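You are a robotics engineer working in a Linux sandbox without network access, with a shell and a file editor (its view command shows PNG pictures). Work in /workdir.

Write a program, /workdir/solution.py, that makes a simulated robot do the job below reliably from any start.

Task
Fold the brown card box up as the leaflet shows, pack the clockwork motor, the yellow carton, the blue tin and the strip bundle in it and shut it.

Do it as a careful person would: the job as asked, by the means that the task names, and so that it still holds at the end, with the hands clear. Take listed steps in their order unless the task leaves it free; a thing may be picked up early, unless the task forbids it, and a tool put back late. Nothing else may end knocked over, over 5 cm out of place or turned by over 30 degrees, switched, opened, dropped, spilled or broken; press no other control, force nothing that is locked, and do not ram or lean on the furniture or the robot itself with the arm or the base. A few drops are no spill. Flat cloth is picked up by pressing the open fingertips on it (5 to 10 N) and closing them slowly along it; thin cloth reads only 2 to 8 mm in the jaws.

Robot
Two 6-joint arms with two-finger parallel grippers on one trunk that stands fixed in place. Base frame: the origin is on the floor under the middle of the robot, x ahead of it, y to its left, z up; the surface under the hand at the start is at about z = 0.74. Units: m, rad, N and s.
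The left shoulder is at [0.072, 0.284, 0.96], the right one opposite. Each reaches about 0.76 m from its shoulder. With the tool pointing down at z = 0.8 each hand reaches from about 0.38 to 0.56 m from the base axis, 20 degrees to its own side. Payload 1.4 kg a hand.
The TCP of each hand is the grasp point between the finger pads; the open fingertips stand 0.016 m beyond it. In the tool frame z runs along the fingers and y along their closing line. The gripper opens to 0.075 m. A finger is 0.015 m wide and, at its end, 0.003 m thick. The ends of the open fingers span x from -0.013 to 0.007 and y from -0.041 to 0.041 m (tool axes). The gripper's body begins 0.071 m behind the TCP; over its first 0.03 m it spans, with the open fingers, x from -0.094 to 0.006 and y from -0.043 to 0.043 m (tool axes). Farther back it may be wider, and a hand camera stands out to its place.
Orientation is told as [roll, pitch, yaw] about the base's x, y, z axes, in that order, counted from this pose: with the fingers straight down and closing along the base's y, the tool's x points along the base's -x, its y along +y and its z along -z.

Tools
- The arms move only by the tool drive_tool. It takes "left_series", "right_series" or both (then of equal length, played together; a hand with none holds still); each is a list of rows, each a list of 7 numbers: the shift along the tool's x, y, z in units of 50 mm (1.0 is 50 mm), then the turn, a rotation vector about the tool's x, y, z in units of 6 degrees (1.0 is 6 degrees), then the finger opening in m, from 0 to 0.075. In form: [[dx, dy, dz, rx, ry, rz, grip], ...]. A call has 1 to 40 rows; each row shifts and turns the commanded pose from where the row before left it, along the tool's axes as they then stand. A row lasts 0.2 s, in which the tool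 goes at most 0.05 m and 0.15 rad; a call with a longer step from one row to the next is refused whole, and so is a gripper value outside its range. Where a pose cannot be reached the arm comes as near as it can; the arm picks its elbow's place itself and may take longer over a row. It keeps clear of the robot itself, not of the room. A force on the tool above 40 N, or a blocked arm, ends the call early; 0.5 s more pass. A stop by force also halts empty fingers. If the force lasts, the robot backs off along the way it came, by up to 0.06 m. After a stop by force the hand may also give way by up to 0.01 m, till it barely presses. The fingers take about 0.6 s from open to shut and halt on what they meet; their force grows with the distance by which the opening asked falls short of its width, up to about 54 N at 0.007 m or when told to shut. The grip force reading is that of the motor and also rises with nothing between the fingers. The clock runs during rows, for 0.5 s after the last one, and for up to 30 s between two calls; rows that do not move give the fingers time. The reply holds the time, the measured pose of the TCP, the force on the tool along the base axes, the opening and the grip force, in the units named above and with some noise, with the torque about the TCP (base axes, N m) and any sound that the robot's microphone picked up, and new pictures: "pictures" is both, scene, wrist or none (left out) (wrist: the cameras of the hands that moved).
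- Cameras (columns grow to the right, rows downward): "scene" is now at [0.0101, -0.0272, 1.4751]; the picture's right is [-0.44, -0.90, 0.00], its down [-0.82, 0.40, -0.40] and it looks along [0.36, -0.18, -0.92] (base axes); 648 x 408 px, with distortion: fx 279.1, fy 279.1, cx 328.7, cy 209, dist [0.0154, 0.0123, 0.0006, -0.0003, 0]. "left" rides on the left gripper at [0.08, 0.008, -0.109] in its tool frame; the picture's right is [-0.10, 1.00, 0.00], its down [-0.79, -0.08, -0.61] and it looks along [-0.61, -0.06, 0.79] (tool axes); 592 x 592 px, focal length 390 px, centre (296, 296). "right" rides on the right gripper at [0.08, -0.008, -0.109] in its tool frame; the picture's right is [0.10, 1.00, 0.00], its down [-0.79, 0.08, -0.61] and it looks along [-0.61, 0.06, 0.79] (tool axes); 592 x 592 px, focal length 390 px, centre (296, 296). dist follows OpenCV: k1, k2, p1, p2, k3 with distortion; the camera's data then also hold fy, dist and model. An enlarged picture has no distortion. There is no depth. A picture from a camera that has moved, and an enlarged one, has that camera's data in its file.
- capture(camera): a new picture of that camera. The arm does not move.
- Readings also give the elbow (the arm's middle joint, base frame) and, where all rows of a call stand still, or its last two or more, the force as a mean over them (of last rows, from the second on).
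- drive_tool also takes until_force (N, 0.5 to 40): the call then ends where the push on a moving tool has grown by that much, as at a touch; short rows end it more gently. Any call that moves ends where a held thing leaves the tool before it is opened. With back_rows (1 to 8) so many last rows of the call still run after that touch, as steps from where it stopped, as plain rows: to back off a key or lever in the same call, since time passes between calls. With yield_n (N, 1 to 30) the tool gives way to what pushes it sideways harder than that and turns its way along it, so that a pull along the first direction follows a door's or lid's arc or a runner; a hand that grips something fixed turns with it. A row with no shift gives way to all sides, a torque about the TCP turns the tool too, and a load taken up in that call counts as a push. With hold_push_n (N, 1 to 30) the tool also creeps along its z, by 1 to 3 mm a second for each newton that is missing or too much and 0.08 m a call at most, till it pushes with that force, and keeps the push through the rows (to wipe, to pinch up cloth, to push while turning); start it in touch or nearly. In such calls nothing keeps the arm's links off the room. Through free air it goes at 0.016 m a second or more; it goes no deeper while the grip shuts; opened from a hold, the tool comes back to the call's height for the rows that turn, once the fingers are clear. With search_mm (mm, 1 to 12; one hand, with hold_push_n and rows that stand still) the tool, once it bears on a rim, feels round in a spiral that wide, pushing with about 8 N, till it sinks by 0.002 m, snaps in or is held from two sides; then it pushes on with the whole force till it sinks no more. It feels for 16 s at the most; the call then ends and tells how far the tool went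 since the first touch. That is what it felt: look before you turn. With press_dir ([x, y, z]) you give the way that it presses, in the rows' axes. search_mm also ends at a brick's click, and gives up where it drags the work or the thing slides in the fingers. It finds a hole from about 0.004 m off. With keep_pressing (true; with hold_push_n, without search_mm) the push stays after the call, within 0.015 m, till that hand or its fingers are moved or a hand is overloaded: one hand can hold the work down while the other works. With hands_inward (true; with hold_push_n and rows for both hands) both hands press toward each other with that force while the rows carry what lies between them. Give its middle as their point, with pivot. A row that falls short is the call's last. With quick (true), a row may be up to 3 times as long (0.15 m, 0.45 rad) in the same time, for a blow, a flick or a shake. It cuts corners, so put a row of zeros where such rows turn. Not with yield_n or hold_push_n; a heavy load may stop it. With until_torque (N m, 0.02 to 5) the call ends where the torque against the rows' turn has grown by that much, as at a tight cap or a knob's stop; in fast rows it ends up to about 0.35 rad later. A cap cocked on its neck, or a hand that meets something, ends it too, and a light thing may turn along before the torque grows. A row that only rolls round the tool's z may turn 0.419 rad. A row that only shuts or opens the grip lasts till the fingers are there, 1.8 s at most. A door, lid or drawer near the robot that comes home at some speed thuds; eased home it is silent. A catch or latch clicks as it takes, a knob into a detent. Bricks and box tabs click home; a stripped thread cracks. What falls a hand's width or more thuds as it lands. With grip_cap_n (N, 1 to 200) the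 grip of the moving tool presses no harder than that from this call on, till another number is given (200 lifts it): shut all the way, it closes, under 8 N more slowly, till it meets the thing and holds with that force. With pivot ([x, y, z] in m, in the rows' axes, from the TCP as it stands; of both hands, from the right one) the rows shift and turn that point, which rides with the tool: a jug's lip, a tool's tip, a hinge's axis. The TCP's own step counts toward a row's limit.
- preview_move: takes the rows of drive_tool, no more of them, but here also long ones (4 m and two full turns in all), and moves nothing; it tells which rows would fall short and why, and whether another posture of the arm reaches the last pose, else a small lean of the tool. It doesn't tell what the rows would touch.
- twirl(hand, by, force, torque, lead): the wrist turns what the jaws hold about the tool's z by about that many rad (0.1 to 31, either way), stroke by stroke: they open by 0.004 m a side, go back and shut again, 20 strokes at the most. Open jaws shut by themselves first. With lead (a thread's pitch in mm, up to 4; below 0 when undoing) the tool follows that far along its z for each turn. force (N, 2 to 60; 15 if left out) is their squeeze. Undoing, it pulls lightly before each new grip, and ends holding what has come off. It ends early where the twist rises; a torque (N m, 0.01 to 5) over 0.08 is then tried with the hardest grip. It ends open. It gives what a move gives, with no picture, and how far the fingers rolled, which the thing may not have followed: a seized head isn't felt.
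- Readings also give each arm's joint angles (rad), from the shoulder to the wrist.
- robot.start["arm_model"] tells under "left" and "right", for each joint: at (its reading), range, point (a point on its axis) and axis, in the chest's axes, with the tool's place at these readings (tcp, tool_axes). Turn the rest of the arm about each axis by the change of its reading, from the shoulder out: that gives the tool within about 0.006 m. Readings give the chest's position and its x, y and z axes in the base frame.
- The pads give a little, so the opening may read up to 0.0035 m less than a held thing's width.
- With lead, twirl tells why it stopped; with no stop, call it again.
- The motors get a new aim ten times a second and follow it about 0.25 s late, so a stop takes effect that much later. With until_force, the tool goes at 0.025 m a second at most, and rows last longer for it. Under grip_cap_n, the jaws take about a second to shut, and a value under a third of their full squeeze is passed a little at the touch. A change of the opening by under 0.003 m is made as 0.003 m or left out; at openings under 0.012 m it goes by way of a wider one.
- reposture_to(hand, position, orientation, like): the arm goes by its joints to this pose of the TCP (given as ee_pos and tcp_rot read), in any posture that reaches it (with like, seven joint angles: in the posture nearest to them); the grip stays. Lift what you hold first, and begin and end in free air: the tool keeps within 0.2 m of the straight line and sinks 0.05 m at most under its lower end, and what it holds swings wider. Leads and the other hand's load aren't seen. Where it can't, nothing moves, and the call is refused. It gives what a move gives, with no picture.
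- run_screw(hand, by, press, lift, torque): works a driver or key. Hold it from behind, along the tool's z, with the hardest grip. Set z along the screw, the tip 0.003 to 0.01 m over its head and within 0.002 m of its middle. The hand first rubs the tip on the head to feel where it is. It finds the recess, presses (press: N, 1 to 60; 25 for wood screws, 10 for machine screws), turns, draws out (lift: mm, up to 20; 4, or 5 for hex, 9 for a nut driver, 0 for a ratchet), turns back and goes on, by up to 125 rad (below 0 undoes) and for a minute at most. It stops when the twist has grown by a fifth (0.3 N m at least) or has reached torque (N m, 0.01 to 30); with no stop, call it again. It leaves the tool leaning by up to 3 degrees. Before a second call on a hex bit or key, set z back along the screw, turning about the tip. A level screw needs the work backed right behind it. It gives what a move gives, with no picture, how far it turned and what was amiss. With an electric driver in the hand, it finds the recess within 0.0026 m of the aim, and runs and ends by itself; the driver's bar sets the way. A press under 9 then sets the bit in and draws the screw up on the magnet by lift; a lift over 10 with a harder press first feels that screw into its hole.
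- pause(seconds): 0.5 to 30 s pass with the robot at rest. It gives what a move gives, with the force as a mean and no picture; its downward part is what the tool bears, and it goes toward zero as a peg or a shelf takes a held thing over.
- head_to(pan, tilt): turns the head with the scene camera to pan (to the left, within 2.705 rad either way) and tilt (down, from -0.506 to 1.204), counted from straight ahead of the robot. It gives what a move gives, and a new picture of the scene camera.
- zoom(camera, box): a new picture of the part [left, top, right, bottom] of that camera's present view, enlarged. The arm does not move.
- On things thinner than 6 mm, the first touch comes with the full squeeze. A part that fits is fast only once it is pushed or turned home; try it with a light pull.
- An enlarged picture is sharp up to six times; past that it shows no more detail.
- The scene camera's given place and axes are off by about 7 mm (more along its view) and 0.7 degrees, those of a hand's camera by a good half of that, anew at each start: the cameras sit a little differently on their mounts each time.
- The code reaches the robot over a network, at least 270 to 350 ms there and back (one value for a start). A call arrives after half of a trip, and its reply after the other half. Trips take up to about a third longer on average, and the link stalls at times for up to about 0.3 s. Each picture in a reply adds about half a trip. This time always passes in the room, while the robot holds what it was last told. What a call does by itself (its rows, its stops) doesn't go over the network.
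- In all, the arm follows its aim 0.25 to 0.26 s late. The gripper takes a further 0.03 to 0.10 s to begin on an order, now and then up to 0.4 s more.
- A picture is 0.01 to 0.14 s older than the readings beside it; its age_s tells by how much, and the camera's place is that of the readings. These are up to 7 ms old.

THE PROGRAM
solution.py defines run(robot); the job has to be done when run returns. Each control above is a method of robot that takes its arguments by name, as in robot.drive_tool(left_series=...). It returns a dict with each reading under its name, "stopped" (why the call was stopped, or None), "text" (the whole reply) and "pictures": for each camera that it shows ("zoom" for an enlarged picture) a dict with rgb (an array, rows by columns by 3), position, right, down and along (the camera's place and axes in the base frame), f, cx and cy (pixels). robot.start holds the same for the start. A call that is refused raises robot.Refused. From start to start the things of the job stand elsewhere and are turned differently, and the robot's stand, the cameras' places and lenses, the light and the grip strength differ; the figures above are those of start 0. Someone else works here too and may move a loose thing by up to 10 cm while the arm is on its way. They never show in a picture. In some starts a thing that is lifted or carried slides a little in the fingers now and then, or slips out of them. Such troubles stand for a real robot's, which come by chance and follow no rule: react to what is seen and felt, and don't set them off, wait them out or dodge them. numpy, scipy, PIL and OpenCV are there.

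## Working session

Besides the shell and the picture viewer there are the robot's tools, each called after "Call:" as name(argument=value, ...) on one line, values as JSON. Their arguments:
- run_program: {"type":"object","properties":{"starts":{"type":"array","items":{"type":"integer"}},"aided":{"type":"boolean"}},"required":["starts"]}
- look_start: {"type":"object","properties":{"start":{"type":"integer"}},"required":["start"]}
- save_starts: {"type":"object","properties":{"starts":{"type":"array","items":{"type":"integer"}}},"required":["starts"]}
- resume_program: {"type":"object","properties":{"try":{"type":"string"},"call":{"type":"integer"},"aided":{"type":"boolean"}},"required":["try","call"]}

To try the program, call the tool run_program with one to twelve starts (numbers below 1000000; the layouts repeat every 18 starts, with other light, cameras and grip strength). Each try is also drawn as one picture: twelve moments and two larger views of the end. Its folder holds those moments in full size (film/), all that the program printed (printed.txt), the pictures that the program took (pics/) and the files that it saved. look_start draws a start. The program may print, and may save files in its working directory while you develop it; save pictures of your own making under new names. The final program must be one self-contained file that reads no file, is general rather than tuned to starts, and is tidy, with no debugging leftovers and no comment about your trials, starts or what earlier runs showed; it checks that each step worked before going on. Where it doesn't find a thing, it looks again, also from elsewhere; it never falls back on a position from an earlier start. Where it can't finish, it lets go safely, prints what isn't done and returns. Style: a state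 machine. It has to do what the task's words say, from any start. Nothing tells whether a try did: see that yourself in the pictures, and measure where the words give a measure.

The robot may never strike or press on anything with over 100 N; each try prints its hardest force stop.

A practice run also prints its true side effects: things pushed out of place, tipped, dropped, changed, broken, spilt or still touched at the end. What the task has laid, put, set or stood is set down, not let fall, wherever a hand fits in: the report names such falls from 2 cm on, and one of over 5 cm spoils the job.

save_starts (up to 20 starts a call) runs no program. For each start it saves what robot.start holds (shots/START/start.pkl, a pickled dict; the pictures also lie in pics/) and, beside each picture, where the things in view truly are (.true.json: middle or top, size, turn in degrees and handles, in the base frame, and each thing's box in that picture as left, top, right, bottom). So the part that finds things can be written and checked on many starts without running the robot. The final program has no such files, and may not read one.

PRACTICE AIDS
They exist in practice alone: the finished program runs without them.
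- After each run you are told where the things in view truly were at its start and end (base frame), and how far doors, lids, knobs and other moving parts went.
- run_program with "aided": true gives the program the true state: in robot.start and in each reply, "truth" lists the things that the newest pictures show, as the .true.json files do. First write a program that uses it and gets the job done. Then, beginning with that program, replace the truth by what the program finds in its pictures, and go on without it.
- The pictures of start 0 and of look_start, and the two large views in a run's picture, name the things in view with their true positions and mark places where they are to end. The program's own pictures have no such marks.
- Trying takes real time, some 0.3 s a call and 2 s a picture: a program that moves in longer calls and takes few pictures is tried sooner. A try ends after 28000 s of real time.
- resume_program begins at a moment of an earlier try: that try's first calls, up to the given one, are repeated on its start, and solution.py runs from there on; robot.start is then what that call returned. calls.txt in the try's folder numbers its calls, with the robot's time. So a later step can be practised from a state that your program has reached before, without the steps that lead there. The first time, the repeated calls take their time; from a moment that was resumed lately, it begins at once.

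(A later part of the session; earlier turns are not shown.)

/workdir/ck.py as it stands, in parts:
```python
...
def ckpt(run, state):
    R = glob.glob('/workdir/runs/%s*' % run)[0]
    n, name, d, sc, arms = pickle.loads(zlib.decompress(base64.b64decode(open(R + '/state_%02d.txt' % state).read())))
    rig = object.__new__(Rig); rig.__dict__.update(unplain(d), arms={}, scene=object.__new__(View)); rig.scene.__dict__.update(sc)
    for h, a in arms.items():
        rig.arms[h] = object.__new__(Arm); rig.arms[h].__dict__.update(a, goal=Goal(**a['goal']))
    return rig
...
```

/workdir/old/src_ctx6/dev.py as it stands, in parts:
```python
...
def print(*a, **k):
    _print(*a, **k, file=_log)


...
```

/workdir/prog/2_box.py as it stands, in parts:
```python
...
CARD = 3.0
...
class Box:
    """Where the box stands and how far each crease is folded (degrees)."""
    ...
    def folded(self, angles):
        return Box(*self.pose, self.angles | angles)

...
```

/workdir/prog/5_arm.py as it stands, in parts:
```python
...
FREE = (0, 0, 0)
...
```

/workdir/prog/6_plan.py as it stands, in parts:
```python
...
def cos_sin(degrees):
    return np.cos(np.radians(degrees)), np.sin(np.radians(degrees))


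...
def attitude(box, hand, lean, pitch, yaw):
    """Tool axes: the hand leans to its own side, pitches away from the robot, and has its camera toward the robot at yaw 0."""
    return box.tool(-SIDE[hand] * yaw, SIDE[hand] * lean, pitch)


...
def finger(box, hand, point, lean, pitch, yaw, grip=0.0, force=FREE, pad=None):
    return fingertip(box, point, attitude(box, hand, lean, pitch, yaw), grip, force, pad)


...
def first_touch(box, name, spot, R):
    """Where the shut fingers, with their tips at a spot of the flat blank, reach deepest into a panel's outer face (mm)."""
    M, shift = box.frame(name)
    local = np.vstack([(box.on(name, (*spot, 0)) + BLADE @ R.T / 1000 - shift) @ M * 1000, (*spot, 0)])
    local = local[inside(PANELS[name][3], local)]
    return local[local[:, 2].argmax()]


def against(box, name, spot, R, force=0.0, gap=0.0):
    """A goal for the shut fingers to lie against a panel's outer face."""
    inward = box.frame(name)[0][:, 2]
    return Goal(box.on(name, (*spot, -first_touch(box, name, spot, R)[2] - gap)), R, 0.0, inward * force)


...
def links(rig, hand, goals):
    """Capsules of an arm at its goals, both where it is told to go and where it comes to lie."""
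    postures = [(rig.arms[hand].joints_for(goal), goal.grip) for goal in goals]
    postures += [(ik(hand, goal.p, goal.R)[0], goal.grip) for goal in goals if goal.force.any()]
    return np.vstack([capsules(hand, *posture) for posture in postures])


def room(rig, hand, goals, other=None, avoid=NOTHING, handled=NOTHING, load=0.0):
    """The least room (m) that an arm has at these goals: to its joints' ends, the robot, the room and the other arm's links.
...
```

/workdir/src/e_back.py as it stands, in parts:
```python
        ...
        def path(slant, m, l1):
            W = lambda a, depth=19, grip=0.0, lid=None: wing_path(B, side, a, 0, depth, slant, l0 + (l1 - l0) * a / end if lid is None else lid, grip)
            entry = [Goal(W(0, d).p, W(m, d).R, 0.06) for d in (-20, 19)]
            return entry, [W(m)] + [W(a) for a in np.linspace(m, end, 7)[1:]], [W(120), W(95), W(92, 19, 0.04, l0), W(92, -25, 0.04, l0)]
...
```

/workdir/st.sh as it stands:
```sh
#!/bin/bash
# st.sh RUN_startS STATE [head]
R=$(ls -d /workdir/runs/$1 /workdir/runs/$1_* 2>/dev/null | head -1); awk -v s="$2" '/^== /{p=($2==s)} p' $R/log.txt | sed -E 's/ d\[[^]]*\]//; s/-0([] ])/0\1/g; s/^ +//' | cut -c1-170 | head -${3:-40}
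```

```bash
cd /workdir && ls runs/068_start16 runs/068_start16/film; ./st.sh 068_start16 9 60; ./st.sh 068_start16 10 60
```

```text
runs/068_start16:
calls.txt
film
film.png
log.txt
pics
printed.txt
solution.py
state_00.txt
state_01.txt
state_02.txt
state_03.txt
state_04.txt
state_05.txt
state_06.txt
state_07.txt
state_08.txt
state_09.txt
state_10.txt
state_11.txt
state_12.txt
state_13.txt
state_14.txt
state_15.txt

runs/068_start16/film:
00_0s.png
01_51s.png
02_91s.png
03_149s.png
04_216s.png
05_345s.png
06_480s.png
07_713s.png
08_838s.png
09_1040s.png
10_1218s.png
11_1466s.png
== 9 fold the inner wall call 371 t934
look 372 [371. -36. 182.] FW47 WT6 IW0 m2 | 0 0 0 FW41 WT13 IW1
choose arrange [15] 49 0.0s
choose arrange [-15, 45, 30, 0, 90] 20 0.0s
~ 373 r[-16 43 100]e[-1 2 5]F[-1 -1 -2] | 0 0 0 
. 374 r[-14 41 24]e[1 0 4]F[0 -1 -2] | 0 0 0 
. 376 r[-8 46 1]e[7 5 -5]F[0 0 -16] | 0 1 0 
~ 377 l[-6 -208 117]e[-1 2 0]F[0 0 1]o60.8 | 0 1 0 
. 378 l[-5 -201 65]e[0 -1 1]F[0 1 -1]o60.8 | 0 1 0 
. 379 l[-4 -146 82]e[1 3 2]F[0 0 0]o60.8 | 0 1 0 FW61 WT15
. 380 l[-4 -109 91]e[0 6 2]F[0 1 0]o60.8 | 0 1 0 FFE89 FW82 WT17 IW3
. 381 l[-5 -83 85]e[0 5 3]F[0 1 -2]o60.8 | 0 1 0 NFE91 FW90 WT28 IW9
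. 382 l[-5 -69 73]e[0 5 4]F[-1 0 -4]o61.1 | 0 1 0 NFE94 WT53 IW13
. 383 l[-7 -68 57]e[-2 4 2]F[0 -1 -5]o61.1 | 0 1 0 FW88 WT77
. 384 l[-7 -72 48]e[-2 1 5]F[0 -2 -7]o61.1 | 0 1 0 NS90 NFE89 FW85 WT91 IW19
. 385 l[-6 -76 31]e[-1 -1 0]F[0 -3 -5]o54.7 | 0 1 0 FW88 WT89 IW51
. 386 l[-3 -70 6]e[2 6 -9]F[1 -2 -3]o40.6 | 0 0 0 WT97 IW60
. 387 l[-2 -66 2]e[3 10 -4]F[0 -2 -7]o27.8 | 0 0 -1 IW64
. 388 l[-2 -67 2]e[3 10 -3]F[0 -2 -5]o24.0 | 0 0 -1 WT89 IW74
. 389 l[-2 -72 2]e[3 6 -3]F[0 -1 0]o16.0 | -1 1 -1 WT74 IW98
. 390 l[-1 -76 3]e[4 0 -3]F[0 0 1]o8.6 | -1 1 0 FW90 WT71 IW110
. 391 l[-3 -79 101]e[2 -1 0]F[0 0 0]o30.4 | -1 1 0 
~ 392 l[26 -395 284]e[1 2 -6]F[1 0 3]o30.4 | -1 1 0 
s l -1 -2 -6 -> 0 0 0
. 394 r[-12 43 95]e[3 2 -1]F[0 0 0] | -1 1 0 
~ 395 r[58 401 287]e[0 -1 -3]F[0 0 1] | -1 1 0 
s r 0 1 -3 -> 0 1 -1
look 397 [372. -37. 182.] FW92 WT94 IW94 m2 | 0 0 1 FW90 WT70 IW109
== 10 press the tabs home call 397 t985
look 398 [372. -37. 182.]  m2 | 0 0 0 
choose press_tabs [0, 90] 63 0.0s
~ 399 l[1 -72 113]e[1 0 3]F[0 0 -1] | 0 0 0 
. 400 l[0 -72 75]e[0 0 3]F[0 0 -1] | 0 0 0 
. 401 l[5 -76 59]e[5 -4 1]F[0 0 -31] | 0 0 0 
. 402 l[4 -73 78]e[4 -1 -2]F[0 0 0] | 0 0 0 
. 403 l[5 -79 59]e[4 -2 1]F[0 0 -31] | 0 0 0 
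. 404 l[4 -78 74]e[4 -1 -6]F[0 0 2] | 0 0 0 
. 405 l[19 -70 6]e[0 0 0]F[0 0 0] | 1 -8 0 
# stopped in row 15 (left hand): the force on the tool passed its limit at 113 N (the readings are from after the stop); the commanded pose is now the measured one
!FAIL press the tabs home a move was cut short: stopped in row 15 (left hand): the force on the tool passed its limit at 113 N (the readings are from after the stop); the
. 406 l[15 -70 79]e[1 -2 -6]F[0 0 2] | 1 -9 0 
~ 407 l[24 -398 285]e[-1 0 -5]F[1 0 2] | 1 -9 0 
s l 1 0 -5 -> -1 0 -1
look 409 [370. -28. 182.]  m3 | 0 0 0 
choose press_tabs [0, 90] 66 0.0s
~ 410 l[2 -76 112]e[2 -4 2]F[0 0 -1] | 0 0 0 
. 411 l[-1 -72 76]e[-1 0 4]F[0 0 -1] | 0 0 0 
. 412 l[4 -76 59]e[3 -3 1]F[0 0 -31] | 0 0 0 
. 413 l[2 -74 73]e[2 -2 -7]F[0 0 3] | 0 0 0 
. 414 l[4 -78 59]e[3 -1 1]F[0 0 -30] | 0 0 0 IW107
. 415 l[3 -80 75]e[3 -3 -5]F[0 0 2] | 0 0 0 
. 416 l[3 -71 59]e[2 -4 1]F[0 0 -31] | 0 0 0 
. 417 l[3 -72 75]e[3 -5 -5]F[0 1 2] | 0 0 0 
~ 418 l[24 -392 293]e[1 -3 3]F[-1 0 -2] | 0 0 0 
s l -1 3 3 -> 0 2 1
!FAIL press the tabs home the tabs do not go into their slots
look 420 [370. -28. 182.] FW92 WT94 IW95 m3 | 0 0 0 FW90 WT70 IW107
choose arrange [15] 47 0.0s
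choose arrange [-15, 45, 30, 0, 90] 20 0.0s
~ 421 r[-16 40 95]e[-1 0 -1]F[0 0 0] | 0 0 0 
. 422 r[-15 42 22]e[0 1 2]F[0 0 -1] | 0 0 0 
. 424 r[-7 47 1]e[8 6 -5]F[0 0 -16] | 0 0 0 
~ 425 l[-5 -89 108]e[-1 0 2]F[0 0 -1]o59.8 | 0 0 0 
. 426 l[-6 -89 68]e[-1 1 2]F[0 0 -1]o59.8 | 0 0 0 
. 427 l[11 -98 28]e[16 -25 -15]F[0 0 -1]o59.8 | 0 0 0 
. 428 l[8 -97 19]e[13 -21 -12]F[0 -1 -2]o54.1 | 0 0 0 
. 429 l[10 -88 4]e[15 -12 -12]F[-1 0 -4]o40.0 | 0 0 0 
. 430 l[9 -82 4]e[14 -6 -3]F[-1 0 -11]o27.8 | 0 0 0 
. 431 l[9 -80 3]e[14 -3 -2]F[-2 0 -8]o20.8 | 0 -1 0 
. 432 l[9 -77 2]e[14 0 -3]F[-2 -1 -2]o14.7 | 0 -1 0 
. 433 l[8 -78 2]e[13 -2 -3]F[-2 0 0]o8.6 | 0 -1 0 WT72
. 434 l[-1 -79 97]e[4 -1 -4]F[0 0 1]o30.4 | 0 -1 0 WT74 IW105
~ 435 l[21 -388 290]e[-2 1 0]F[0 0 0]o30.4 | 0 -1 0 
s l 2 -1 0 -> 0 0 -1
. 437 r[-13 44 94]e[2 3 -2]F[0 0 0] | 0 -1 0 
~ 438 r[58 408 286]e[1 -2 -4]F[0 0 2] | 0 -1 0 
s r -1 2 -4 -> 0 0 -2
look 440 [370. -27. 182.] FW92 WT94 IW94 m3 | 0 0 0 FW90 WT75 IW104
look 441 [370. -27. 182.]  m3 | 0 0 0 
choose press_tabs [0, 90] 66 0.0s
~ 442 l[1 -74 111]e[1 -2 1]F[0 0 0] | 0 0 0 
. 443 l[0 -74 73]e[0 -2 1]F[0 0 0] | 0 0 0 
. 444 l[4 -74 57]e[4 -4 -1]F[0 0 -30] | 0 0 0 WT90 IW90
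# heard: click, click
. 445 l[3 -75 76]e[3 -3 -4]F[0 0 1] | 0 0 0 
~ 446 l[21 -388 289]e[-2 0 -1]F[0 0 1] | 0 0 0 
s l 2 0 -1 -> 1 0 -1
look 448 [370. -26. 182.]  m3 | 0 1 0 
```

```bash
cd /workdir && ./st.sh 068_start1 9 60;  ./st.sh 068_start1 10 60; ./st.sh 068_start0 9 60;  ./st.sh 068_start0 10 60
```

```text
== 9 fold the inner wall call 201 t502
look 202 [421. -67. 186.] FW39 WT33 IW0 m0 | 0 1 0 FW40 WT26 IW2
choose arrange [15] 89 0.0s
choose arrange [-15, 60, 30, 0, 90] 26 0.0s
~ 203 r[-16 57 98]e[-1 2 3]F[0 -1 -1] | 0 1 0 
. 204 r[-17 56 24]e[-2 0 3]F[0 0 -1] | 0 1 0 
. 206 r[-12 61 4]e[3 5 -1]F[0 -1 -17] | 0 1 0 
~ 207 l[-6 -199 123]e[-1 -2 1]F[0 1 -1]o60.8 | 0 1 0 
. 208 l[-4 -187 69]e[0 0 1]F[0 0 -1]o60.8 | 0 1 0 
. 209 l[-5 -145 83]e[0 3 2]F[0 1 0]o60.6 | 0 1 0 FW56 WT29
. 210 l[-5 -109 91]e[0 6 3]F[0 1 0]o60.6 | 0 1 0 FFE88 FW77 WT32
. 211 l[-4 -81 86]e[0 7 4]F[0 1 -2]o60.6 | 0 1 0 FFE92 NFE90 FW90 WT39 IW6
. 212 l[-5 -69 73]e[-1 5 5]F[0 0 -4]o60.8 | 0 1 0 FFE94 NFE92 WT58 IW12
. 213 l[-6 -69 57]e[-2 3 3]F[0 -1 -5]o60.8 | 0 1 0 FS87 FFE92 NFE90 FW86 WT81
. 214 l[-7 -72 47]e[-2 1 4]F[0 -2 -6]o60.8 | 0 1 0 FS90 NS90 FFE89 WT91 IW22
. 215 l[-6 -78 30]e[-2 -2 -1]F[0 -3 -5]o54.8 | 0 1 0 FW88 WT96 IW45
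. 216 l[-2 -71 4]e[3 5 -11]F[0 -2 -4]o40.2 | 0 1 0 IW60
. 217 l[-3 -67 5]e[2 9 -2]F[0 -2 -9]o29.2 | 0 1 0 
. 218 l[-2 -69 5]e[3 7 -1]F[-1 -1 -6]o22.4 | 0 1 0 WT85 IW80
stop ['left'] stopped in row 4 (left hand): the held thing left the tool; 
. 220 l[-2 -78 4]e[3 -1 -1]F[0 0 -2]o15.2 | -1 0 0 WT78 IW101
!ODD right [ -0.2   0.5 -17.9] [-0.1, -0.8, -0.2]
. 221 l[-3 -77 5]e[2 -1 0]F[0 0 0]o8.4 | -2 1 0 
!ODD right [ -0.2   0.5 -17.9] [0.5, -0.3, 0.1]
. 222 l[-4 -78 96]e[0 0 -5]F[0 0 2]o30.4 | -2 0 0 
!ODD right [ -0.2   0.5 -17.9] [-0.4, 0.0, 0.3]
~ 223 l[48 -434 289]e[1 1 -1]F[0 0 1]o30.4 | -2 0 0 
!ODD right [ -0.2   0.5 -17.9] [0.6, 0.3, 0.1]
s l -1 -1 -1 -> 0 0 -0
. 225 r[-39 48 149]e[-24 -8 54]F[-2 -3 -15] | -2 0 0 
!ODD right [  2.    3.1 -15.3] [2.9, 1.0, 0.8]
~ 226 r[127 371 288]e[-2 10 -2]F[4 2 -1] | -2 0 0 
!sync r 3 -9 -2 -> -1 0 0
look 228 [423. -67. 186.] FW92 WT90 IW96 m0 | 0 0 0 FW90 WT79
== 10 press the tabs home call 228 t556
look 229 [423. -67. 186.]  m0 | 0 0 0 
choose press_tabs [0, 90] 27 0.0s
~ 230 l[1 -71 112]e[1 1 2]F[0 0 -1] | 0 0 0 
. 231 l[0 -70 77]e[0 2 5]F[0 0 -1] | 0 0 0 
. 232 l[4 -74 55]e[4 0 -3]F[0 0 -30] | 0 0 0 WT91 IW88
# heard: click, click
. 233 l[3 -74 75]e[3 -2 -5]F[0 0 1] | 0 0 0 
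~ 234 l[46 -435 290]e[-2 -1 0]F[0 0 0] | 0 0 0 
s l 2 1 0 -> 2 0 -0
look 236 [423. -67. 186.]  m0 | 0 0 0 
== 9 fold the inner wall call 267 t669
look 268 [391. -22. 184.] FW38 WT33 IW1 m0 | 0 2 0 FW41 WT25 IW3
choose arrange [15] 68 0.0s
choose arrange [-15, 45, 30, 0, 90] 23 0.0s
~ 269 r[-15 40 99]e[0 -1 4]F[0 0 -1] | 0 2 0 
. 270 r[-16 39 22]e[-1 -2 2]F[0 0 0] | 0 2 0 
. 272 r[-12 43 3]e[3 2 -2]F[0 -1 -17] | 0 2 0 
~ 273 l[-5 -199 122]e[0 -1 1]F[0 0 -1]o60.9 | 0 2 0 
. 274 l[-7 -189 70]e[-2 -1 3]F[0 1 -2]o60.9 | 0 2 0 
. 275 l[-5 -146 83]e[-1 2 2]F[0 1 0]o60.9 | 0 2 0 FW57 WT28
. 276 l[-5 -110 91]e[0 5 2]F[0 1 0]o60.9 | 0 2 0 FS84 FFE88 FW78 WT31 IW4
. 277 l[-5 -82 86]e[0 6 4]F[0 1 -2]o60.9 | 0 2 0 FFE93 NFE92 FW91 WT38 IW7
. 278 l[-6 -70 72]e[-1 4 3]F[0 -1 -4]o61.2 | 0 2 0 FFE96 NFE95 WT58 IW14
. 279 l[-7 -69 57]e[-2 3 2]F[0 -1 -5]o61.2 | 0 2 0 FS87 NS87 FW89 WT80
. 280 l[-7 -73 44]e[-2 0 1]F[0 -2 -5]o61.2 | 0 2 0 FS90 NS90 FFE89 NFE89 FW87 WT91 IW26
. 281 l[-6 -80 30]e[-2 -5 -2]F[0 -3 -4]o54.9 | 0 2 0 WT97 IW47
. 282 l[-2 -71 5]e[3 5 -11]F[1 -2 -3]o40.6 | 0 2 0 FW89 IW58
. 283 l[-3 -67 5]e[2 9 -2]F[0 -2 -9]o29.4 | 0 2 0 IW61
. 284 l[-1 -70 5]e[3 6 0]F[-1 -1 -7]o22.7 | 0 2 0 WT86 IW79
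stop ['left'] stopped in row 5 (left hand): the held thing left the tool; 
. 286 l[0 -80 5]e[4 -2 0]F[-1 0 -2]o14.7 | 0 1 0 WT78 IW102
!ODD right [  0.5   0.7 -18.1] [-0.5, 0.0, 0.5]
. 287 l[-2 -78 6]e[3 -2 0]F[0 0 -1]o8.4 | -2 2 0 
!ODD right [  0.5   0.7 -18.1] [-0.4, 0.4, 0.3]
. 288 l[-4 -79 97]e[0 -1 -4]F[0 0 2]o30.1 | -2 1 0 
!ODD right [  0.5   0.7 -18.2] [-0.2, 0.2, -0.6]
~ 289 l[39 -313 288]e[0 2 -2]F[0 0 1]o30.1 | -2 1 0 
!ODD right [  0.5   0.7 -18.1] [-0.4, -0.6, 0.5]
s l 0 -2 -2 -> 0 0 -1
. 291 r[-40 24 151]e[-25 -16 55]F[-2 -3 -15] | -2 1 0 
!ODD right [  2.2   3.4 -14.5] [0.5, 0.2, -0.7]
~ 292 r[83 419 273]e[-8 6 -17]F[7 3 5] | -2 1 0 
!sync r 8 -6 -17 -> -1 0 -0
look 294 [393. -22. 184.] FW90 WT95 IW92 m0 | 0 1 0 FW90 WT79 IW100
== 10 press the tabs home call 294 t723
look 295 [392. -22. 184.]  m0 | 0 1 0 
choose press_tabs [0, 90] 60 0.0s
~ 296 l[0 -74 111]e[0 -2 1]F[0 0 0] | 0 1 0 
. 297 l[0 -73 74]e[0 -1 2]F[0 0 -1] | 0 1 0 
. 298 l[3 -74 57]e[3 -3 -1]F[0 0 -30] | 0 1 0 WT92 IW87
# heard: click, click
. 299 l[2 -74 73]e[2 -2 -7]F[0 0 2] | 0 1 0 
~ 300 l[36 -314 288]e[-3 2 -2]F[0 0 1] | 0 1 0 
s l 3 -1 -2 -> 0 -1 -2
look 302 [392. -22. 185.]  m0 | -1 1 0 
```

```bash
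cd /workdir && cat ck.py; ./st.sh 068_start8 1 70 | cut -c1-130
```

```text
"""load a checkpoint offline: from ck import *; rig = ckpt('066_start2', 4)"""
import glob, os, sys
os.makedirs('/tmp/ck', exist_ok=True)
src = ''.join(open(f).read() for f in sorted(glob.glob('/workdir/prog/[1-8]_*.py')))
exec(src)
import pickle, zlib, base64
np.set_printoptions(precision=3, suppress=True, linewidth=200)
def unplain(v):
    if isinstance(v, tuple) and len(v) == 3 and isinstance(v[0], str) and v[0] == 'Box': return Box(*v[1], v[2])
    if isinstance(v, dict): return {k: unplain(x) for k, x in v.items()}
    return v
def ckpt(run, state):
    R = glob.glob('/workdir/runs/%s*' % run)[0]
    n, name, d, sc, arms = pickle.loads(zlib.decompress(base64.b64decode(open(R + '/state_%02d.txt' % state).read())))
    rig = object.__new__(Rig); rig.__dict__.update(unplain(d), arms={}, scene=object.__new__(View)); rig.scene.__dict__.update(sc)
    for h, a in arms.items():
        rig.arms[h] = object.__new__(Arm); rig.arms[h].__dict__.update(a, goal=Goal(**a['goal']))
    return rig
import json
from PIL import Image
def pic(path):
    d = json.load(open(path.replace('.png', '.json'))); d['rgb'] = np.array(Image.open(path).convert('RGB')); return d
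def sight_at(rig, run, n):
    R = glob.glob('/workdir/runs/%s*' % run)[0]
    view = View(pic('%s/pics/%03d_zoom.png' % (R, n)), rig.gain['scene']).moved(rig.scene_change)
    return Sight(view, Rig.hidden(rig, view), rig.leaflet)
== 1 raise the near side call 36 t61
room: edge 0.150 wall 0.48 leaflet [0.54, -0.075, 1.5] {'motor': [429.0, -527.0, 81.0], 'carton': [336.0, 237.0, 161.0], 'tin': [4
look 37 [342. -32. 188.] NS4 FS0 m0 | 0 1 0 
choose slide [25, 0, 90] 58 0.0s
choose slide [25, 0, 90] 58 0.0s
~ 38 l[-1 -41 96]e[-1 -1 1]F[0 0 0] | 0 1 0 
. 39 l[-1 -40 28]e[-1 0 2]F[0 1 -1] | 0 1 0 
~ 40 r[-1 196 97]e[-1 1 2]F[0 0 -1] | 0 1 0 
. 41 r[1 196 27]e[1 1 2]F[0 0 -2] | 0 1 0 
. 43 l[1 -40 7]e[1 0 2]F[0 1 -9] r[1 196 7]e[1 1 2]F[-1 0 -9] | 0 1 0 
. 44 l[-27 -6 6]e[5 -9 1]F[-3 5 -10] r[-2 237 6]e[-1 1 1]F[0 4 -9] | -18 32 -4 
. 45 l[-28 -4 6]e[9 -16 1]F[-3 6 -11] r[-2 238 6]e[-5 2 1]F[0 3 -9] | -19 33 -5 
. 46 l[-28 -4 6]e[13 -22 1]F[-4 7 -12] r[-2 238 6]e[-8 4 1]F[0 3 -8] | -19 33 -5 
. 47 l[-32 1 6]e[13 -23 1]F[-4 7 -12] r[-2 241 6]e[-11 8 1]F[1 3 -8] | -20 36 -5 
. 48 l[-31 -1 91]e[1 -2 -6]F[0 -1 2] r[1 240 94]e[3 -1 -2]F[0 0 1] | -20 36 -5 
~ 49 l[30 -416 290]e[-2 1 0]F[0 0 0] | 3 0 2 
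s l 2 -1 0 -> 1 0 -1
~ 51 r[48 374 288]e[0 -1 -2]F[0 0 1] | 3 0 2 
s r 0 1 -2 -> 0 1 -1
look 53 [368. -63. 183.]  m0 | 1 1 0 
choose slide [25, 0, 90] 58 0.0s
choose slide [25, 0, 90] 58 0.0s
~ 54 l[0 -40 97]e[0 1 2]F[0 0 -1] | 1 1 0 
. 55 l[-1 -39 28]e[-1 2 3]F[0 0 -1] | 1 1 0 
~ 56 r[-1 196 96]e[-1 1 1]F[0 0 -1] | 1 1 0 
. 57 r[-1 195 26]e[-1 -1 1]F[0 0 0] | 1 1 0 
. 59 l[0 -40 7]e[0 0 2]F[0 1 -9] r[1 196 6]e[1 1 1]F[0 0 -9] | 1 1 0 
. 60 l[1 -42 6]e[10 -9 1]F[-4 4 -11] r[0 197 7]e[-3 -5 2]F[1 3 -8] | 1 1 0 
. 61 l[-3 -38 6]e[15 -14 1]F[-4 5 -12] r[2 203 7]e[-5 -6 2]F[1 3 -8] | -2 6 -1 
. 62 l[-5 -37 6]e[18 -18 1]F[-4 5 -12] r[2 204 7]e[-7 -5 2]F[1 3 -8] | -3 7 -1 
. 63 l[-5 -37 6]e[22 -22 0]F[-5 6 -13] r[2 204 7]e[-8 -4 2]F[2 3 -8] | -3 7 -1 
. 64 l[-4 -38 91]e[1 -1 -4]F[0 0 1] r[4 203 94]e[2 -2 -2]F[0 1 1] | -4 7 -2 
~ 65 l[41 -420 288]e[0 1 -2]F[0 0 1] | 2 1 1 
s l 0 -1 -2 -> 0 -1 -2
~ 67 r[45 370 289]e[-1 0 -1]F[0 0 1] | 2 1 1 
s r 1 0 -1 -> 2 0 -1
look 69 [372. -69. 181.]  m0 | 0 1 -1 
!choose arrange:rbody@14 [35] -6 0.1s
choose arrange [-20, 25, 10, 90] 20 0.0s
~ 70 l[-121 -18 97]e[-1 -2 2]F[0 1 -1] | 0 1 -1 
. 71 l[-121 -16 25]e[-1 -1 5]F[0 1 -1] | 0 1 -1 
. 73 l[-117 -17 7]e[3 -1 2]F[-1 1 -16] | 0 1 -1 
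. 74 l[-115 -14 7]e[5 1 2]F[1 1 -16] | 0 1 -1 
~ 75 r[136 18 86]e[-1 2 1]F[0 -1 -2]o41.2 | 0 1 -1 
. 76 r[135 15 17]e[-2 -1 1]F[0 -1 -1]o41.2 | 0 1 -1 
. 77 r[139 17 10]e[2 1 10]F[-8 -14 -30]o41.2 | 0 1 -1 
bias right 4.2
. 78 r[139 21 3]e[13 5 0]F[-11 -6 -14]o41.7 | 0 1 -1 
. 79 r[26 24 160]e[-56 8 14]F[0 0 0]o38.9 | -1 2 0 
. 80 r[131 16 41]e[0 0 2]F[-1 -2 -4]o59.6 | -1 2 0 
. 81 r[127 20 6]e[13 4 -2]F[-9 -4 -10]o59.9 | -1 2 0 
. 82 r[-6 13 201]e[-10 -3 13]F[-1 0 -1]o59.6 | -4 3 1 
. 83 r[19 13 181]e[-9 -3 10]F[0 0 0] | -4 3 1 
!FAIL raise the near side the jaws did not get the card
. 84 l[-110 -40 77]e[-1 1 -4]F[1 0 1] | -4 3 1 
~ 85 l[30 -420 291]e[-1 1 1]F[0 0 -1] | -4 3 1 
s l 1 -1 1 -> 0 -1 -0
. 87 r[51 45 239]e[0 0 -2]F[0 0 0] | -4 3 1 
~ 88 r[51 369 289]e[-1 -1 -1]F[0 0 0] | -4 3 1 
s r 1 1 -1 -> 0 1 -1
look 90 [376. -70. 183.] NS5 FS0 m0 | 0 1 0 
!choose arrange:rbody@14 [28] -6 0.1s
choose arrange [0, 35, 10, 90] 23 0.1s
~ 91 l[-119 1 97]e[1 -3 1]F[0 0 -1] | 0 1 0 
. 92 l[-122 5 25]e[-2 1 4]F[0 1 -1] | 0 1 0 
. 94 l[-117 7 8]e[2 3 2]F[0 0 -15] | 0 1 0 
. 95 l[-117 9 8]e[2 5 3]F[2 0 -15] | 0 1 0 
~ 96 r[136 17 85]e[-1 1 0]F[0 0 -1]o40.0 | 0 1 0 
. 97 r[136 16 17]e[-1 0 1]F[-1 -1 -3]o40.0 | 0 1 0 
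. 98 r[139 18 5]e[3 2 6]F[-5 -6 -19]o40.0 | 0 1 0 
```

```bash
cd /workdir && ./st.sh 068_start8 4 14 | cut -c1-130; ./st.sh 068_start1 4 14 | cut -c1-130;  ./st.sh 068_start13 1 32 | tail -22 | cut -c1-130
```

```text
== 4 fold the near front ear call 145 t343
look 146 [381. -70. 182.] NS84 NFE-12 m0 | 2 1 0 NFE-12
choose arrange [35, 0, 90] 18 0.2s
choose arrange [-15, 45, 30, 0, 90] 26 0.0s
~ 147 r[-14 43 96]e[1 2 1]F[0 0 -1] | 2 1 0 
. 148 r[-15 42 22]e[0 1 1]F[0 0 -1] | 2 1 0 
. 150 r[-12 45 4]e[3 4 -1]F[0 0 -17] | 2 1 0 
~ 151 l[142 -108 87]e[0 1 0]F[0 0 0] | 2 1 0 
. 152 l[141 -110 9]e[-1 -1 2]F[0 2 -3] | 2 1 0 
. 153 l[94 -55 11]e[30 -16 -4]F[-3 5 -6] | 1 2 0 NS114 NFE6
!FAIL fold the near front ear the hand was held up on its way
. 154 l[89 -88 79]e[1 -1 -2]F[0 0 1] | 1 2 0 NS86 NFE2
~ 155 l[33 -423 287]e[0 1 -3]F[0 0 1] | 1 2 0 
s l 0 -1 -3 -> 0 -1 -2
== 4 fold the near front ear call 121 t299
look 122 [422. -68. 186.] NS85 NFE-16 m0 | 1 0 1 NFE-15
choose arrange [35, 15, 90] 28 0.0s
choose arrange [-15, 45, 30, 0, 90] 42 0.0s
~ 123 r[-18 42 96]e[-3 1 0]F[0 0 0] | 1 0 1 
. 124 r[-17 40 22]e[-2 -1 2]F[0 0 0] | 1 0 1 
. 126 r[-12 44 4]e[3 4 -2]F[0 0 -17] | 1 0 1 
~ 127 l[133 -114 90]e[-2 -2 1]F[-1 1 -2] | 1 0 1 
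. 128 l[134 -112 11]e[-1 0 3]F[-1 2 -4] | 1 0 1 
. 129 l[61 -38 18]e[5 5 3]F[0 1 -2] | 1 0 1 NS82 NFE152
. 130 l[49 -103 95]e[1 0 -1]F[0 0 0] | 1 0 1 NFE88
~ 131 l[48 -435 288]e[-1 0 -2]F[0 0 1] | 1 0 1 
s l 1 0 -2 -> 0 0 -1
. 133 r[-13 42 91]e[2 2 -4]F[0 0 1] | 1 0 1 
. 44 l[-59 14 11]e[18 -14 6]F[-5 5 -14] r[-25 264 3]e[0 6 -2]F[-1 3 -7] | -45 50 -5 
. 45 l[-69 21 11]e[28 -22 6]F[-5 6 -16] r[-28 270 3]e[-4 15 -3]F[-1 1 -7] | -52 56 -6 
. 46 l[-70 22 12]e[38 -30 7]F[-6 7 -17] r[-29 268 3]e[-9 23 -2]F[-1 0 -7] | -52 56 -6 
. 47 l[-69 22 12]e[48 -38 7]F[-7 7 -17] r[-30 268 3]e[-14 30 -2]F[0 -1 -6] | -53 56 -6 
. 48 l[-70 20 100]e[-1 -2 -2]F[0 0 1] r[-30 269 94]e[-1 1 1]F[0 0 0] | -54 57 -6 
~ 49 l[19 -385 287]e[-1 -1 -3]F[0 0 2] | 4 1 4 
s l 1 2 -3 -> 1 0 -2
~ 51 r[47 414 288]e[0 -2 -2]F[0 0 1] | 4 1 4 
s r 0 2 -2 -> 0 1 -1
look 53 [360. -23. 185.]  m0 | 1 0 1 
choose slide [25, 0, 90] 58 0.0s
choose slide [25, 0, 90] 58 0.0s
~ 54 l[-1 -40 96]e[-1 0 0]F[0 0 0] | 1 0 1 
. 55 l[-2 -41 25]e[-2 0 0]F[0 0 0] | 1 0 1 
~ 56 r[0 197 96]e[0 1 1]F[0 0 -1] | 1 0 1 
. 57 r[-3 196 28]e[-3 1 3]F[0 0 -2] | 1 0 1 
. 59 l[-3 -39 11]e[-3 1 6]F[0 1 -11] r[1 197 3]e[1 2 -2]F[0 0 -7] | 1 0 1 
. 60 l[-1 -41 11]e[17 -9 6]F[-5 3 -14] r[1 199 3]e[-3 -3 -2]F[2 3 -6] | 1 0 1 
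. 61 l[-10 -36 12]e[29 -14 6]F[-6 4 -15] r[4 205 3]e[-5 -2 -2]F[2 3 -5] | -4 4 -1 
. 62 l[-10 -36 12]e[41 -19 7]F[-7 4 -16] r[3 206 3]e[-7 -1 -2]F[2 3 -5] | -4 5 -1 
. 63 l[-14 -34 12]e[48 -22 7]F[-7 4 -16] r[5 208 3]e[-8 2 -2]F[2 2 -6] | -7 7 -2 
. 64 l[-12 -33 100]e[2 1 -2]F[0 0 1] r[6 207 89]e[1 0 -4]F[0 0 2] | -9 8 -3 
```

```bash
cd /workdir && for r in runs/065* runs/066* runs/068*; do echo $r; grep "^  cal" $r/log.txt | sed 's/array//g'; grep -h "bias" $r/log.txt | tr -s ' \n' ' '; grep -A3 "choose slide" $r/log.txt >/dev/null; grep -m1 -E "^    \. [0-9]+ l\[.*r\[" $r/log.txt | cut -c1-100; done; sed -n 1,264p prog/3_see.py | grep -n "def finger_apexes" -A32
```

```text
runs/065_start5
  cal hllllllrrrrrr [ 5.   1.7 -0.3] [(([ 0.2, -0.8, -0.5, -1.2,  0.1, -4.7]), ([-1.9, -0.4,  5.2])), (([-1.1, -0.8, -0.5, -0.7, -2.6, -0.5]), ([-2.1, -0.2,  0.7]))]
 bias right 3.5 bias left 1.0 bias right 0.6     . 39 l[-8 -63 8]e[12 -1 3]F[-4 -3 -10] r[13 183 7]e[-8 12 2]F[3 -4 -9] | -8 -10 -4 
runs/066_start0
  cal hllllllrrrrrr [-1.1 -2.1 -1.2] [(([-0.2, -0.4, -0.1, -0.2, -0.5,  1. ]), ([-9.7, -2.7,  4.4])), (([-0.1,  0.2, -0.1,  0.4,  0.4, -0.1]), ([ 2.2, -2.2,  0.7]))]
 bias right 1.8 bias left -1.7 bias right -4.2     . 39 l[-1 -39 8]e[-1 1 3]F[-0 0 -9] r[1 196 0]e[3 1 -5]F[-0 -0 -6] | -2 0 -1 
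runs/066_start1
  cal hllllllrrrrrr [3.7 1.3 0.6] [(([-0.3, -0.6, -0.8,  0. , -0. , -0.2]), ([ 0.9, -2.8, -0.5])), (([ 0.5, -0.9, -0.7, -1.2,  0.4, -1.3]), ([2.7, 0.4, 4.2]))]
 bias left 1.7     . 39 l[-2 -39 8]e[-2 1 3]F[0 0 -9] r[-2 197 10]e[-2 2 5]F[-1 -0 -9] | 0 1 0 
runs/066_start2
  cal hllllllrrrrrr [-2.6  1.6 -0.7] [(([-0.4, -0.4, -0.1,  0.6,  1.4, -0. ]), ([-4.3,  3.5,  1.5])), (([ 0.4, -0.3,  0. ,  0.6,  0.1, -0.4]), ([-7.1,  1.7,  7.1]))]
 bias left -1.8 bias left -1.4 bias left -1.6 bias left -0.3 bias left 0.7     . 39 l[-0 -41 7]e[-0 -0 2]F[-0 0 -9] r[2 197 2]e[2 1 -3]F[-0 -0 -7] | 1 0 0 
runs/068_start0
  cal hllllllrrrrrr [-7.  -9.3 -1.9] [(([ 0.9, -0.3, -0.5, -0.5, -0.7,  2.3]), ([-9.8, -2.5,  4.4])), (([-1.6, -0.4, -0.1,  2.1,  1.1, -0.9]), ([ 2.2, -2.3,  0.5]))]
 bias right 3.7 bias right 3.9 bias left -1.2 bias right -0.8     . 43 l[0 -38 9]e[0 3 4]F[-0 0 -9] r[-2 197 5]e[-1 1 -0]F[-0 -0 -8] | -1 1 -0 
runs/068_start1
  cal hllllllrrrrrr [2.  0.7 0.4] [(([-0.2, -0.6, -0.4, -0. ,  0. , -0.1]), ([ 0.8, -3.6, -0.6])), (([ 0.3, -0.4, -0.3, -0.4,  0.4, -0.8]), ([2.9, 0.6, 4.2]))]
 bias left 0.6 bias right -1.0     . 43 l[-1 -43 6]e[-1 -2 1]F[0 0 -9] r[5 198 0]e[4 2 -5]F[-0 -0 -7] | -1 -1 0 
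runs/068_start13
  cal hllllllrrrrrr [ 1.2  0.6 -0.7] [(([ 0.6, -1.4, -0.6, -1.1,  1.3,  0.5]), ([-7.6,  2.6,  0. ])), (([-0.7, -0.1, -0.2,  0.7, -0.2,  0.3]), ([ 4.5, -0.2,  3.7]))]
 bias right 2.4 bias right 2.9 bias right 2.7     . 43 l[-2 -39 10]e[-2 1 5]F[0 1 -12] r[2 197 4]e[2 2 -1]F[-0 -0 -7] | -1 1 -0 
runs/068_start16
  cal hlllllrrrrrr [0.6 4.4 0.8] [(([ 0. , -0.5, -0.1, -0.2, -0.1, -0. ]), ([ 0.2,  2.6, -4.5])), (([-0.4,  0.1, -0.1,  0.2,  0.1,  0.1]), ([-0.1,  0.9,  4.4]))]
 bias right 3.2 bias right 3.2 bias left -0.9 bias right -2.8     . 43 l[-2 -45 4]e[-1 -4 -1]F[0 1 -8] r[4 197 3]e[4 2 -2]F[-0 -0 -7] | -1 1 -0 
runs/068_start2
  cal hllllllrrrrrr [-7.7  2.  -0.1] [(([ 0.7, -0.6, -0.5,  2.6,  3.2,  1.3]), ([-3.9,  3.9,  1. ])), (([ 0.5, -0.7,  0. ,  1.4,  0.1, -1. ]), ([-7.4,  1.6,  7.1]))]
 bias left 2.1     . 43 l[-2 -39 9]e[-2 2 4]F[-0 1 -9] r[-1 198 6]e[-1 2 1]F[-0 -0 -8] | 0 -0 0 
runs/068_start8
  cal hllllllrrrrrr [-7.8  2.4 -0.1] [(([-0.3, -0.2, -0.4,  2.7,  1.2,  0.4]), ([-0.8, -1.5,  4.1])), (([ 0. , -0.9,  0. ,  1.4, -0.8, -1. ]), ([-1.6,  1.9, -2.2]))]
 bias right 4.2 bias right 4.3     . 43 l[1 -40 7]e[1 0 2]F[-0 1 -9] r[1 196 7]e[1 1 2]F[-1 -0 -9] | 0 1 -0 
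142:def finger_apexes(view):
143-    """Pixels of the two open fingertips in a hand camera's picture with card behind them."""
144-    warm = cv2.GaussianBlur(warmth(view.rgb), (0, 0), 0.8)
145-    apexes = []
146-    for left in (150, 360):
147-        window = warm[205:310, left:left + 90]
148-        finger, card = np.percentile(window[-30:], 10), np.median(window[:20])
149-        mask = cv2.resize(window, None, fx=4, fy=4, interpolation=cv2.INTER_CUBIC) < (finger + card) / 2
150-        labels, _ = ndimage.label(cv2.morphologyEx(mask.astype(np.uint8), cv2.MORPH_OPEN, np.ones((9, 9), np.uint8)))
151-        v, u = np.nonzero(labels == np.bincount(labels[-1], minlength=2)[1:].argmax() + 1)
152-        if card - finger < 0.06 or len(v) < 2000 or v.min() < 8:
153-            return None
154-        top = v < v.min() + 16
155-        apexes.append((left + (u[top].mean() + 0.5) / 4, 205 + (v[top].mean() + 0.5) / 4))
156-    return np.array(apexes)
157-
158-
159-def table_extent(view, cell=0.002):
160-    """The table's near edge (x) and its left end (y). An edge that the robot's own plate hides counts as lying under it."""
161-    grid = table_grid(cell, y_range=(-0.9, 0.9))
162-    blue = cv2.morphologyEx(is_table(view.sample(view.project(grid))).astype(np.uint8), cv2.MORPH_OPEN, np.ones((7, 7), np.uint8))
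163-    labels, _ = ndimage.label(blue)
164-    seen = (np.bincount(labels.ravel()) > 1500)[labels] & (labels > 0)
165-    middle = seen[:, np.abs(grid[0, :, 1] + 0.05) < 0.35]
166-    first = np.percentile(grid[middle.argmax(0)[middle.any(0)], 0, 0], 20)
167-    return (1.028 * first if first > 0.207 else 0.15), np.percentile(grid[seen][:, 1], 99.9)
168-
169-
170-def find_leaflet(view, hidden, cell=0.005):
171-    """The middle of the leaflet's foot and its yaw: table before it and on both flanks, paper beyond it."""
172-    grid = table_grid(cell, (0.3, 1.0), (-0.8, 0.7))
173-    pixels = view.project(grid)
174-    rgb = view.sample(pixels)
```

```bash
cd /workdir && sed -i "s#R = glob.glob('/workdir/runs/%s\*' % run)\[0\]#R = '/workdir/runs/' + run#" ck.py && cat > /tmp/e1.py <<'E'
import sys; sys.path.insert(0,'/workdir')
from ck import *
rig = ckpt('068_start16', 4); box = rig.box; print(box.pose, box.angles['near'])
ear='near front ear'; spot=(102,-127)
hold=finger(box,'right',(-15,45,CARD),30,0,90,force=(0,0,-17)); other=links(rig,'right',[hold])
for yaw in (90,60,30,120):
  print('yaw',yaw)
  for lean in (0,10,20,28,35,42):
    out=[]
    for pitch in (0,5,8,12,16,22):
        R=attitude(box,'left',lean,pitch,yaw)
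        zs=[first_touch(box.folded({ear:a}),ear,spot,R)[0]-91.5 for a in (-15,0,10)]
        g=[against(box.folded({ear:a}),ear,spot,R,f,gap) for a,f,gap in ((-22,0,10),(-5,1.3,0),(15,1.5,0))]
        out.append('%2.0f/%2.0f/%2.0f b%3.0f a%3.0f'%(*zs,1000*room(rig,'left',g),1000*room(rig,'left',g,other)))
    print('  lean',lean,' | '.join(out))
E
python3 /tmp/e1.py
```

```text
[  0.359  -0.    179.781] 85.0
yaw 90
  lean 0 45/50/50 b 10 a 10 | 46/51/50 b  4 a  4 | 46/51/51 b  0 a  0 | 46/51/51 b -4 a -4 | 11/11/51 b-10 a-10 | 11/11/11 b-13 a-13
  lean 10 43/52/50 b  8 a  8 | 44/53/51 b  1 a  1 | 44/53/51 b -4 a -4 | 40/35/51 b -9 a -9 | 10/10/51 b-10 a-10 | 10/10/13 b-13 a-13
  lean 20 44/51/48 b  9 a  9 | 45/45/49 b  0 a  0 | 28/45/49 b -4 a -4 | 23/23/49 b-10 a-10 | 23/ 9/13 b-10 a-10 |  9/ 9/14 b-13 a-13
  lean 28 42/47/50 b  8 a  8 | 43/47/51 b -1 a -1 | 39/43/51 b -6 a -6 | 39/17/51 b-10 a-10 | 17/ 8/14 b-10 a-10 |  9/ 9/15 b-13 a-13
  lean 35 46/51/51 b  8 a  8 | 32/47/52 b  0 a  0 | 28/42/52 b -6 a -6 | 16/16/15 b-10 a-10 | 16/ 8/15 b-10 a-10 | 16/ 8/ 8 b-14 a-14
  lean 42 40/46/46 b  8 a  8 | 41/47/46 b  0 a  0 | 41/47/47 b -5 a -5 | 14/11/16 b-10 a-10 | 15/ 7/16 b-10 a-10 | 15/ 8/ 8 b-15 a-15
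yaw 60
  lean 0 53/53/53 b -8 a -8 | 51/51/50 b-17 a-17 | 52/52/52 b-21 a-21 | 53/53/53 b-21 a-21 | 49/49/49 b-21 a-21 | 51/51/51 b-21 a-21
  lean 10 52/52/52 b-13 a-13 | 49/49/49 b-19 a-19 | 50/50/50 b-21 a-21 | 52/52/52 b-21 a-21 | 53/53/53 b-21 a-21 | 48/48/48 b-21 a-21
  lean 20 50/50/50 b-14 a-14 | 52/52/52 b-19 a-19 | 53/53/53 b-21 a-21 | 49/49/49 b-21 a-21 | 50/50/50 b-21 a-21 | 51/51/51 b-21 a-21
  lean 28 51/51/45 b-16 a-16 | 53/47/47 b-20 a-20 | 48/48/48 b-21 a-21 | 50/50/50 b-21 a-21 | 51/51/51 b-21 a-21 | 52/52/46 b-21 a-21
  lean 35 51/46/46 b-18 a-18 | 48/48/48 b-18 a-18 | 49/49/43 b-19 a-19 | 50/44/44 b-21 a-21 | 51/45/45 b-21 a-21 | 46/46/46 b-21 a-21
  lean 42 46/46/40 b-19 a-19 | 48/42/42 b-18 a-18 | 49/43/43 b-18 a-18 | 44/44/44 b-19 a-19 | 45/45/45 b-18 a-18 | 46/46/46 b-18 a-18
yaw 30
  lean 0 52/52/52 b-21 a-21 | 51/51/50 b-21 a-21 | 52/52/47 b-21 a-21 | 49/49/49 b-21 a-21 | 51/51/51 b-21 a-21 | 53/53/48 b-21 a-21
  lean 10 53/49/44 b-21 a-21 | 52/47/47 b-21 a-21 | 48/48/48 b-21 a-21 | 50/50/45 b-21 a-21 | 52/47/47 b-21 a-21 | 49/49/49 b-21 a-21
  lean 20 49/44/44 b-21 a-21 | 52/47/42 b-21 a-21 | 49/43/43 b-21 a-21 | 51/45/45 b-21 a-21 | 47/47/41 b-21 a-21 | 49/43/43 b-21 a-21
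  lean 28 48/43/34 b-21 a-21 | 46/41/36 b-21 a-21 | 48/43/43 b-21 a-21 | 44/44/39 b-21 a-21 | 46/46/41 b-21 a-21 | 48/42/42 b-21 a-21
  lean 35 47/38/45 b-21 a-21 | 45/40/47 b-21 a-21 | 47/42/32 b-21 a-21 | 44/44/33 b-21 a-21 | 45/40/34 b-21 a-21 | 42/42/42 b-21 a-21
  lean 42 45/44/44 b-21 a-21 | 43/47/41 b-21 a-21 | 45/31/42 b-21 a-21 | 42/32/27 b-21 a-21 | 44/33/28 b-21 a-21 | 41/35/30 b-21 a-21
yaw 120
  lean 0 49/45/45 b-10 a-10 | 46/46/45 b-10 a-10 | 46/46/46 b-10 a-10 | 11/11/11 b-11 a-11 | 12/12/12 b-20 a-20 | 12/12/12 b-28 a-28
  lean 10 44/44/44 b-10 a-10 | 45/45/45 b-10 a-10 | 45/45/40 b-10 a-10 | 46/11/11 b-12 a-12 | 11/11/11 b-21 a-21 | 12/12/12 b-28 a-28
  lean 20 42/32/28 b-10 a-10 | 43/33/28 b-10 a-10 | 43/34/29 b-10 a-10 | 39/10/10 b-14 a-14 | 10/10/10 b-22 a-22 | 11/11/11 b-28 a-28
  lean 28 31/22/22 b-10 a-10 | 27/22/22 b-10 a-10 | 27/23/ 9 b-10 a-10 | 28/ 9/ 9 b-15 a-15 | 28/10/10 b-22 a-22 | 10/10/10 b-28 a-28
  lean 35 25/21/16 b-10 a-10 | 21/21/17 b-10 a-10 | 22/22/ 9 b-10 a-10 | 22/22/ 9 b-15 a-15 | 22/ 9/ 9 b-24 a-24 | 10/10/10 b-28 a-28
  lean 42 19/15/15 b-10 a-10 | 20/16/ 8 b-10 a-10 | 20/16/ 8 b-10 a-10 | 21/17/ 9 b-14 a-14 | 21/ 9/ 9 b-24 a-24 | 21/10/10 b-28 a-28
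```

```bash
cd /workdir && cat > /tmp/e2.py <<'E'
import sys; sys.path.insert(0,'/workdir')
from ck import *
rig = ckpt('068_start16', 2)
for bx in (0.355,0.37):
  box = Box(bx,0.0,182)
  def rim(lean, x, z, pitch=8, grip=0.04, force=FREE):
      return finger(box, 'right', (x, 20, z), lean, pitch, 90, grip, force, X)
  def lift(lean, grip, tilt, pitch, depth, push, bears=True):
      (c, s), (along, sideways) = cos_sin(tilt), cos_sin(pitch)
      force = push * np.array([-c, 0, -s]) + bears * min(1.5, 0.07 * tilt + 0.3) * np.array([-s, 0, c])
      return rim(lean, -91.5 + 238 * c - depth * sideways, 238 * s - depth * along, pitch, grip, force)
  for lean in (25,32):
    print(bx,'lean',lean,'rim',[round(1000*room(rig,'right',[g])) for g in (rim(lean+3,156,80),rim(lean+3,156,0),rim(lean+3,160,30,12,.06),rim(lean+3,156,-1,12,.06))])
    for tilt,depth,push in ((8,5,4),(15,8,4),(22,14,3),(27,22,2),(32,28,1),(42,32,0),(55,32,0)):
        print('  tilt',tilt,' '.join('%d:%3.0f'%(p,1000*room(rig,'right',[lift(lean,0.06,tilt,p,depth,push)])) for p in (10,15,20,25,30,35,40,45,50)))
E
python3 /tmp/e2.py; ./st.sh 068_start16 1 200 | tail -22 | head -14| cut -c1-120
```

```text
0.355 lean 25 rim [10, -8, -6, -10]
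  tilt 8 10: 12 15:  4 20: -4 25:-10 30:-10 35:-10 40:-14 45:-20 50:-26
  tilt 15 10: 22 15: 14 20:  6 25: -2 30: -9 35:-10 40:-10 45:-10 50:-10
  tilt 22 10: 33 15: 28 20: 23 25: 19 30: 15 35:  9 40:  2 45: -3 50:-10
  tilt 27 10: 46 15: 41 20: 37 25: 32 30: 28 35: 25 40: 19 45: 12 50:  6
  tilt 32 10: 61 15: 57 20: 53 25: 49 30: 45 35: 41 40: 38 45: 32 50: 25
  tilt 42 10: 95 15: 93 20: 90 25: 87 30: 83 35: 79 40: 76 45: 73 50: 67
  tilt 55 10:129 15:141 20:143 25:140 30:137 35:133 40:123 45:114 50:104
0.355 lean 32 rim [8, -6, -6, -9]
  tilt 8 10: 12 15:  4 20: -5 25: -7 30:-10 35:-11 40:-16 45:-21 50:-28
  tilt 15 10: 22 15: 14 20:  7 25: -0 30: -6 35:-10 40:-10 45:-10 50:-10
  tilt 22 10: 34 15: 29 20: 25 25: 20 30: 14 35:  7 40: -0 45: -7 50:-10
  tilt 27 10: 45 15: 41 20: 37 25: 34 30: 30 35: 25 40: 18 45: 12 50:  5
  tilt 32 10: 60 15: 56 20: 53 25: 49 30: 46 35: 43 40: 38 45: 32 50: 26
  tilt 42 10: 95 15: 93 20: 90 25: 86 30: 83 35: 80 40: 77 45: 73 50: 67
  tilt 55 10:145 15:145 20:143 25:139 30:129 35:119 40:110 45:100 50: 91
0.37 lean 25 rim [23, -3, 7, -3]
  tilt 8 10: 27 15: 18 20: 11 25:  3 30: -5 35: -9 40:-14 45:-20 50:-26
  tilt 15 10: 37 15: 29 20: 21 25: 12 30:  3 35: -4 40: -7 45:-10 50:-10
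  tilt 22 10: 48 15: 43 20: 38 25: 33 30: 25 35: 18 40: 10 45:  3 50: -3
  tilt 27 10: 60 15: 56 20: 51 25: 47 30: 43 35: 36 40: 29 45: 22 50: 15
  tilt 32 10: 75 15: 71 20: 67 25: 63 30: 59 35: 55 40: 48 45: 42 50: 36
  tilt 42 10:109 15:107 20:103 25: 99 30: 96 35: 92 40: 89 45: 83 50: 77
  tilt 55 10:126 15:139 20:153 25:152 30:149 35:139 40:128 45:118 50:108
0.37 lean 32 rim [23, -2, 7, -2]
  tilt 8 10: 27 15: 19 20: 10 25:  2 30: -5 35: -7 40:-15 45:-21 50:-28
  tilt 15 10: 37 15: 29 20: 21 25: 13 30:  4 35: -5 40: -6 45: -8 50:-10
  tilt 22 10: 49 15: 44 20: 40 25: 32 30: 25 35: 18 40: 12 45:  5 50: -2
  tilt 27 10: 60 15: 56 20: 52 25: 48 30: 42 35: 36 40: 30 45: 23 50: 16
  tilt 32 10: 74 15: 70 20: 67 25: 64 30: 60 35: 55 40: 49 45: 43 50: 36
  tilt 42 10:109 15:106 20:103 25: 99 30: 96 35: 93 40: 87 45: 79 50: 71
  tilt 55 10:143 15:156 20:156 25:145 30:135 35:125 40:115 45:105 50: 95
. 183 l[-119 3 23]e[1 -1 2]F[0 0 -1] | 1 0 0 
. 185 l[-114 2 2]e[5 -2 -4]F[0 0 -15] | 2 1 1/2 FS2
. 186 l[-115 2 3]e[5 -2 -3]F[2 0 -15] | 2 1 1/2 
~ 187 r[134 17 87]e[-2 1 1]F[0 -1 -1]o40.0 | 2 1 1/2 
. 188 r[135 15 16]e[-2 -1 0]F[1 1 1]o40.0 | 2 1 1/2 
. 189 r[137 18 6]e[0 2 6]F[-2 -5 -11]o40.0 | 2 1 1/1 
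bias right 3.2
. 190 r[132 19 3]e[7 4 0]F[-8 -3 -6]o40.3 | 2 1 1 FS0
. 191 r[81 26 136]e[-1 10 -10]F[-9 0 -3]o40.6 | -16 1 1/35 FS34 NS9 FW2 BW10
. 192 r[131 15 40]e[0 -1 1]F[0 0 -1]o60.5 | 0 2 2/2 FS2 NS1 BW0
. 193 r[119 17 8]e[5 1 0]F[-6 -2 -3]o60.8 | 0 2 2/2 
. 194 r[12 12 183]e[8 -4 -5]F[-2 1 1]o60.8 | -36 -3 -1/52 FS51 NS5 FFE2 BW14
. 195 r[33 11 169]e[4 -4 -1]F[-2 1 1]o1.9 | -38 -2 -2/53 
choose raise_near_side [25] 40 0.0s
```

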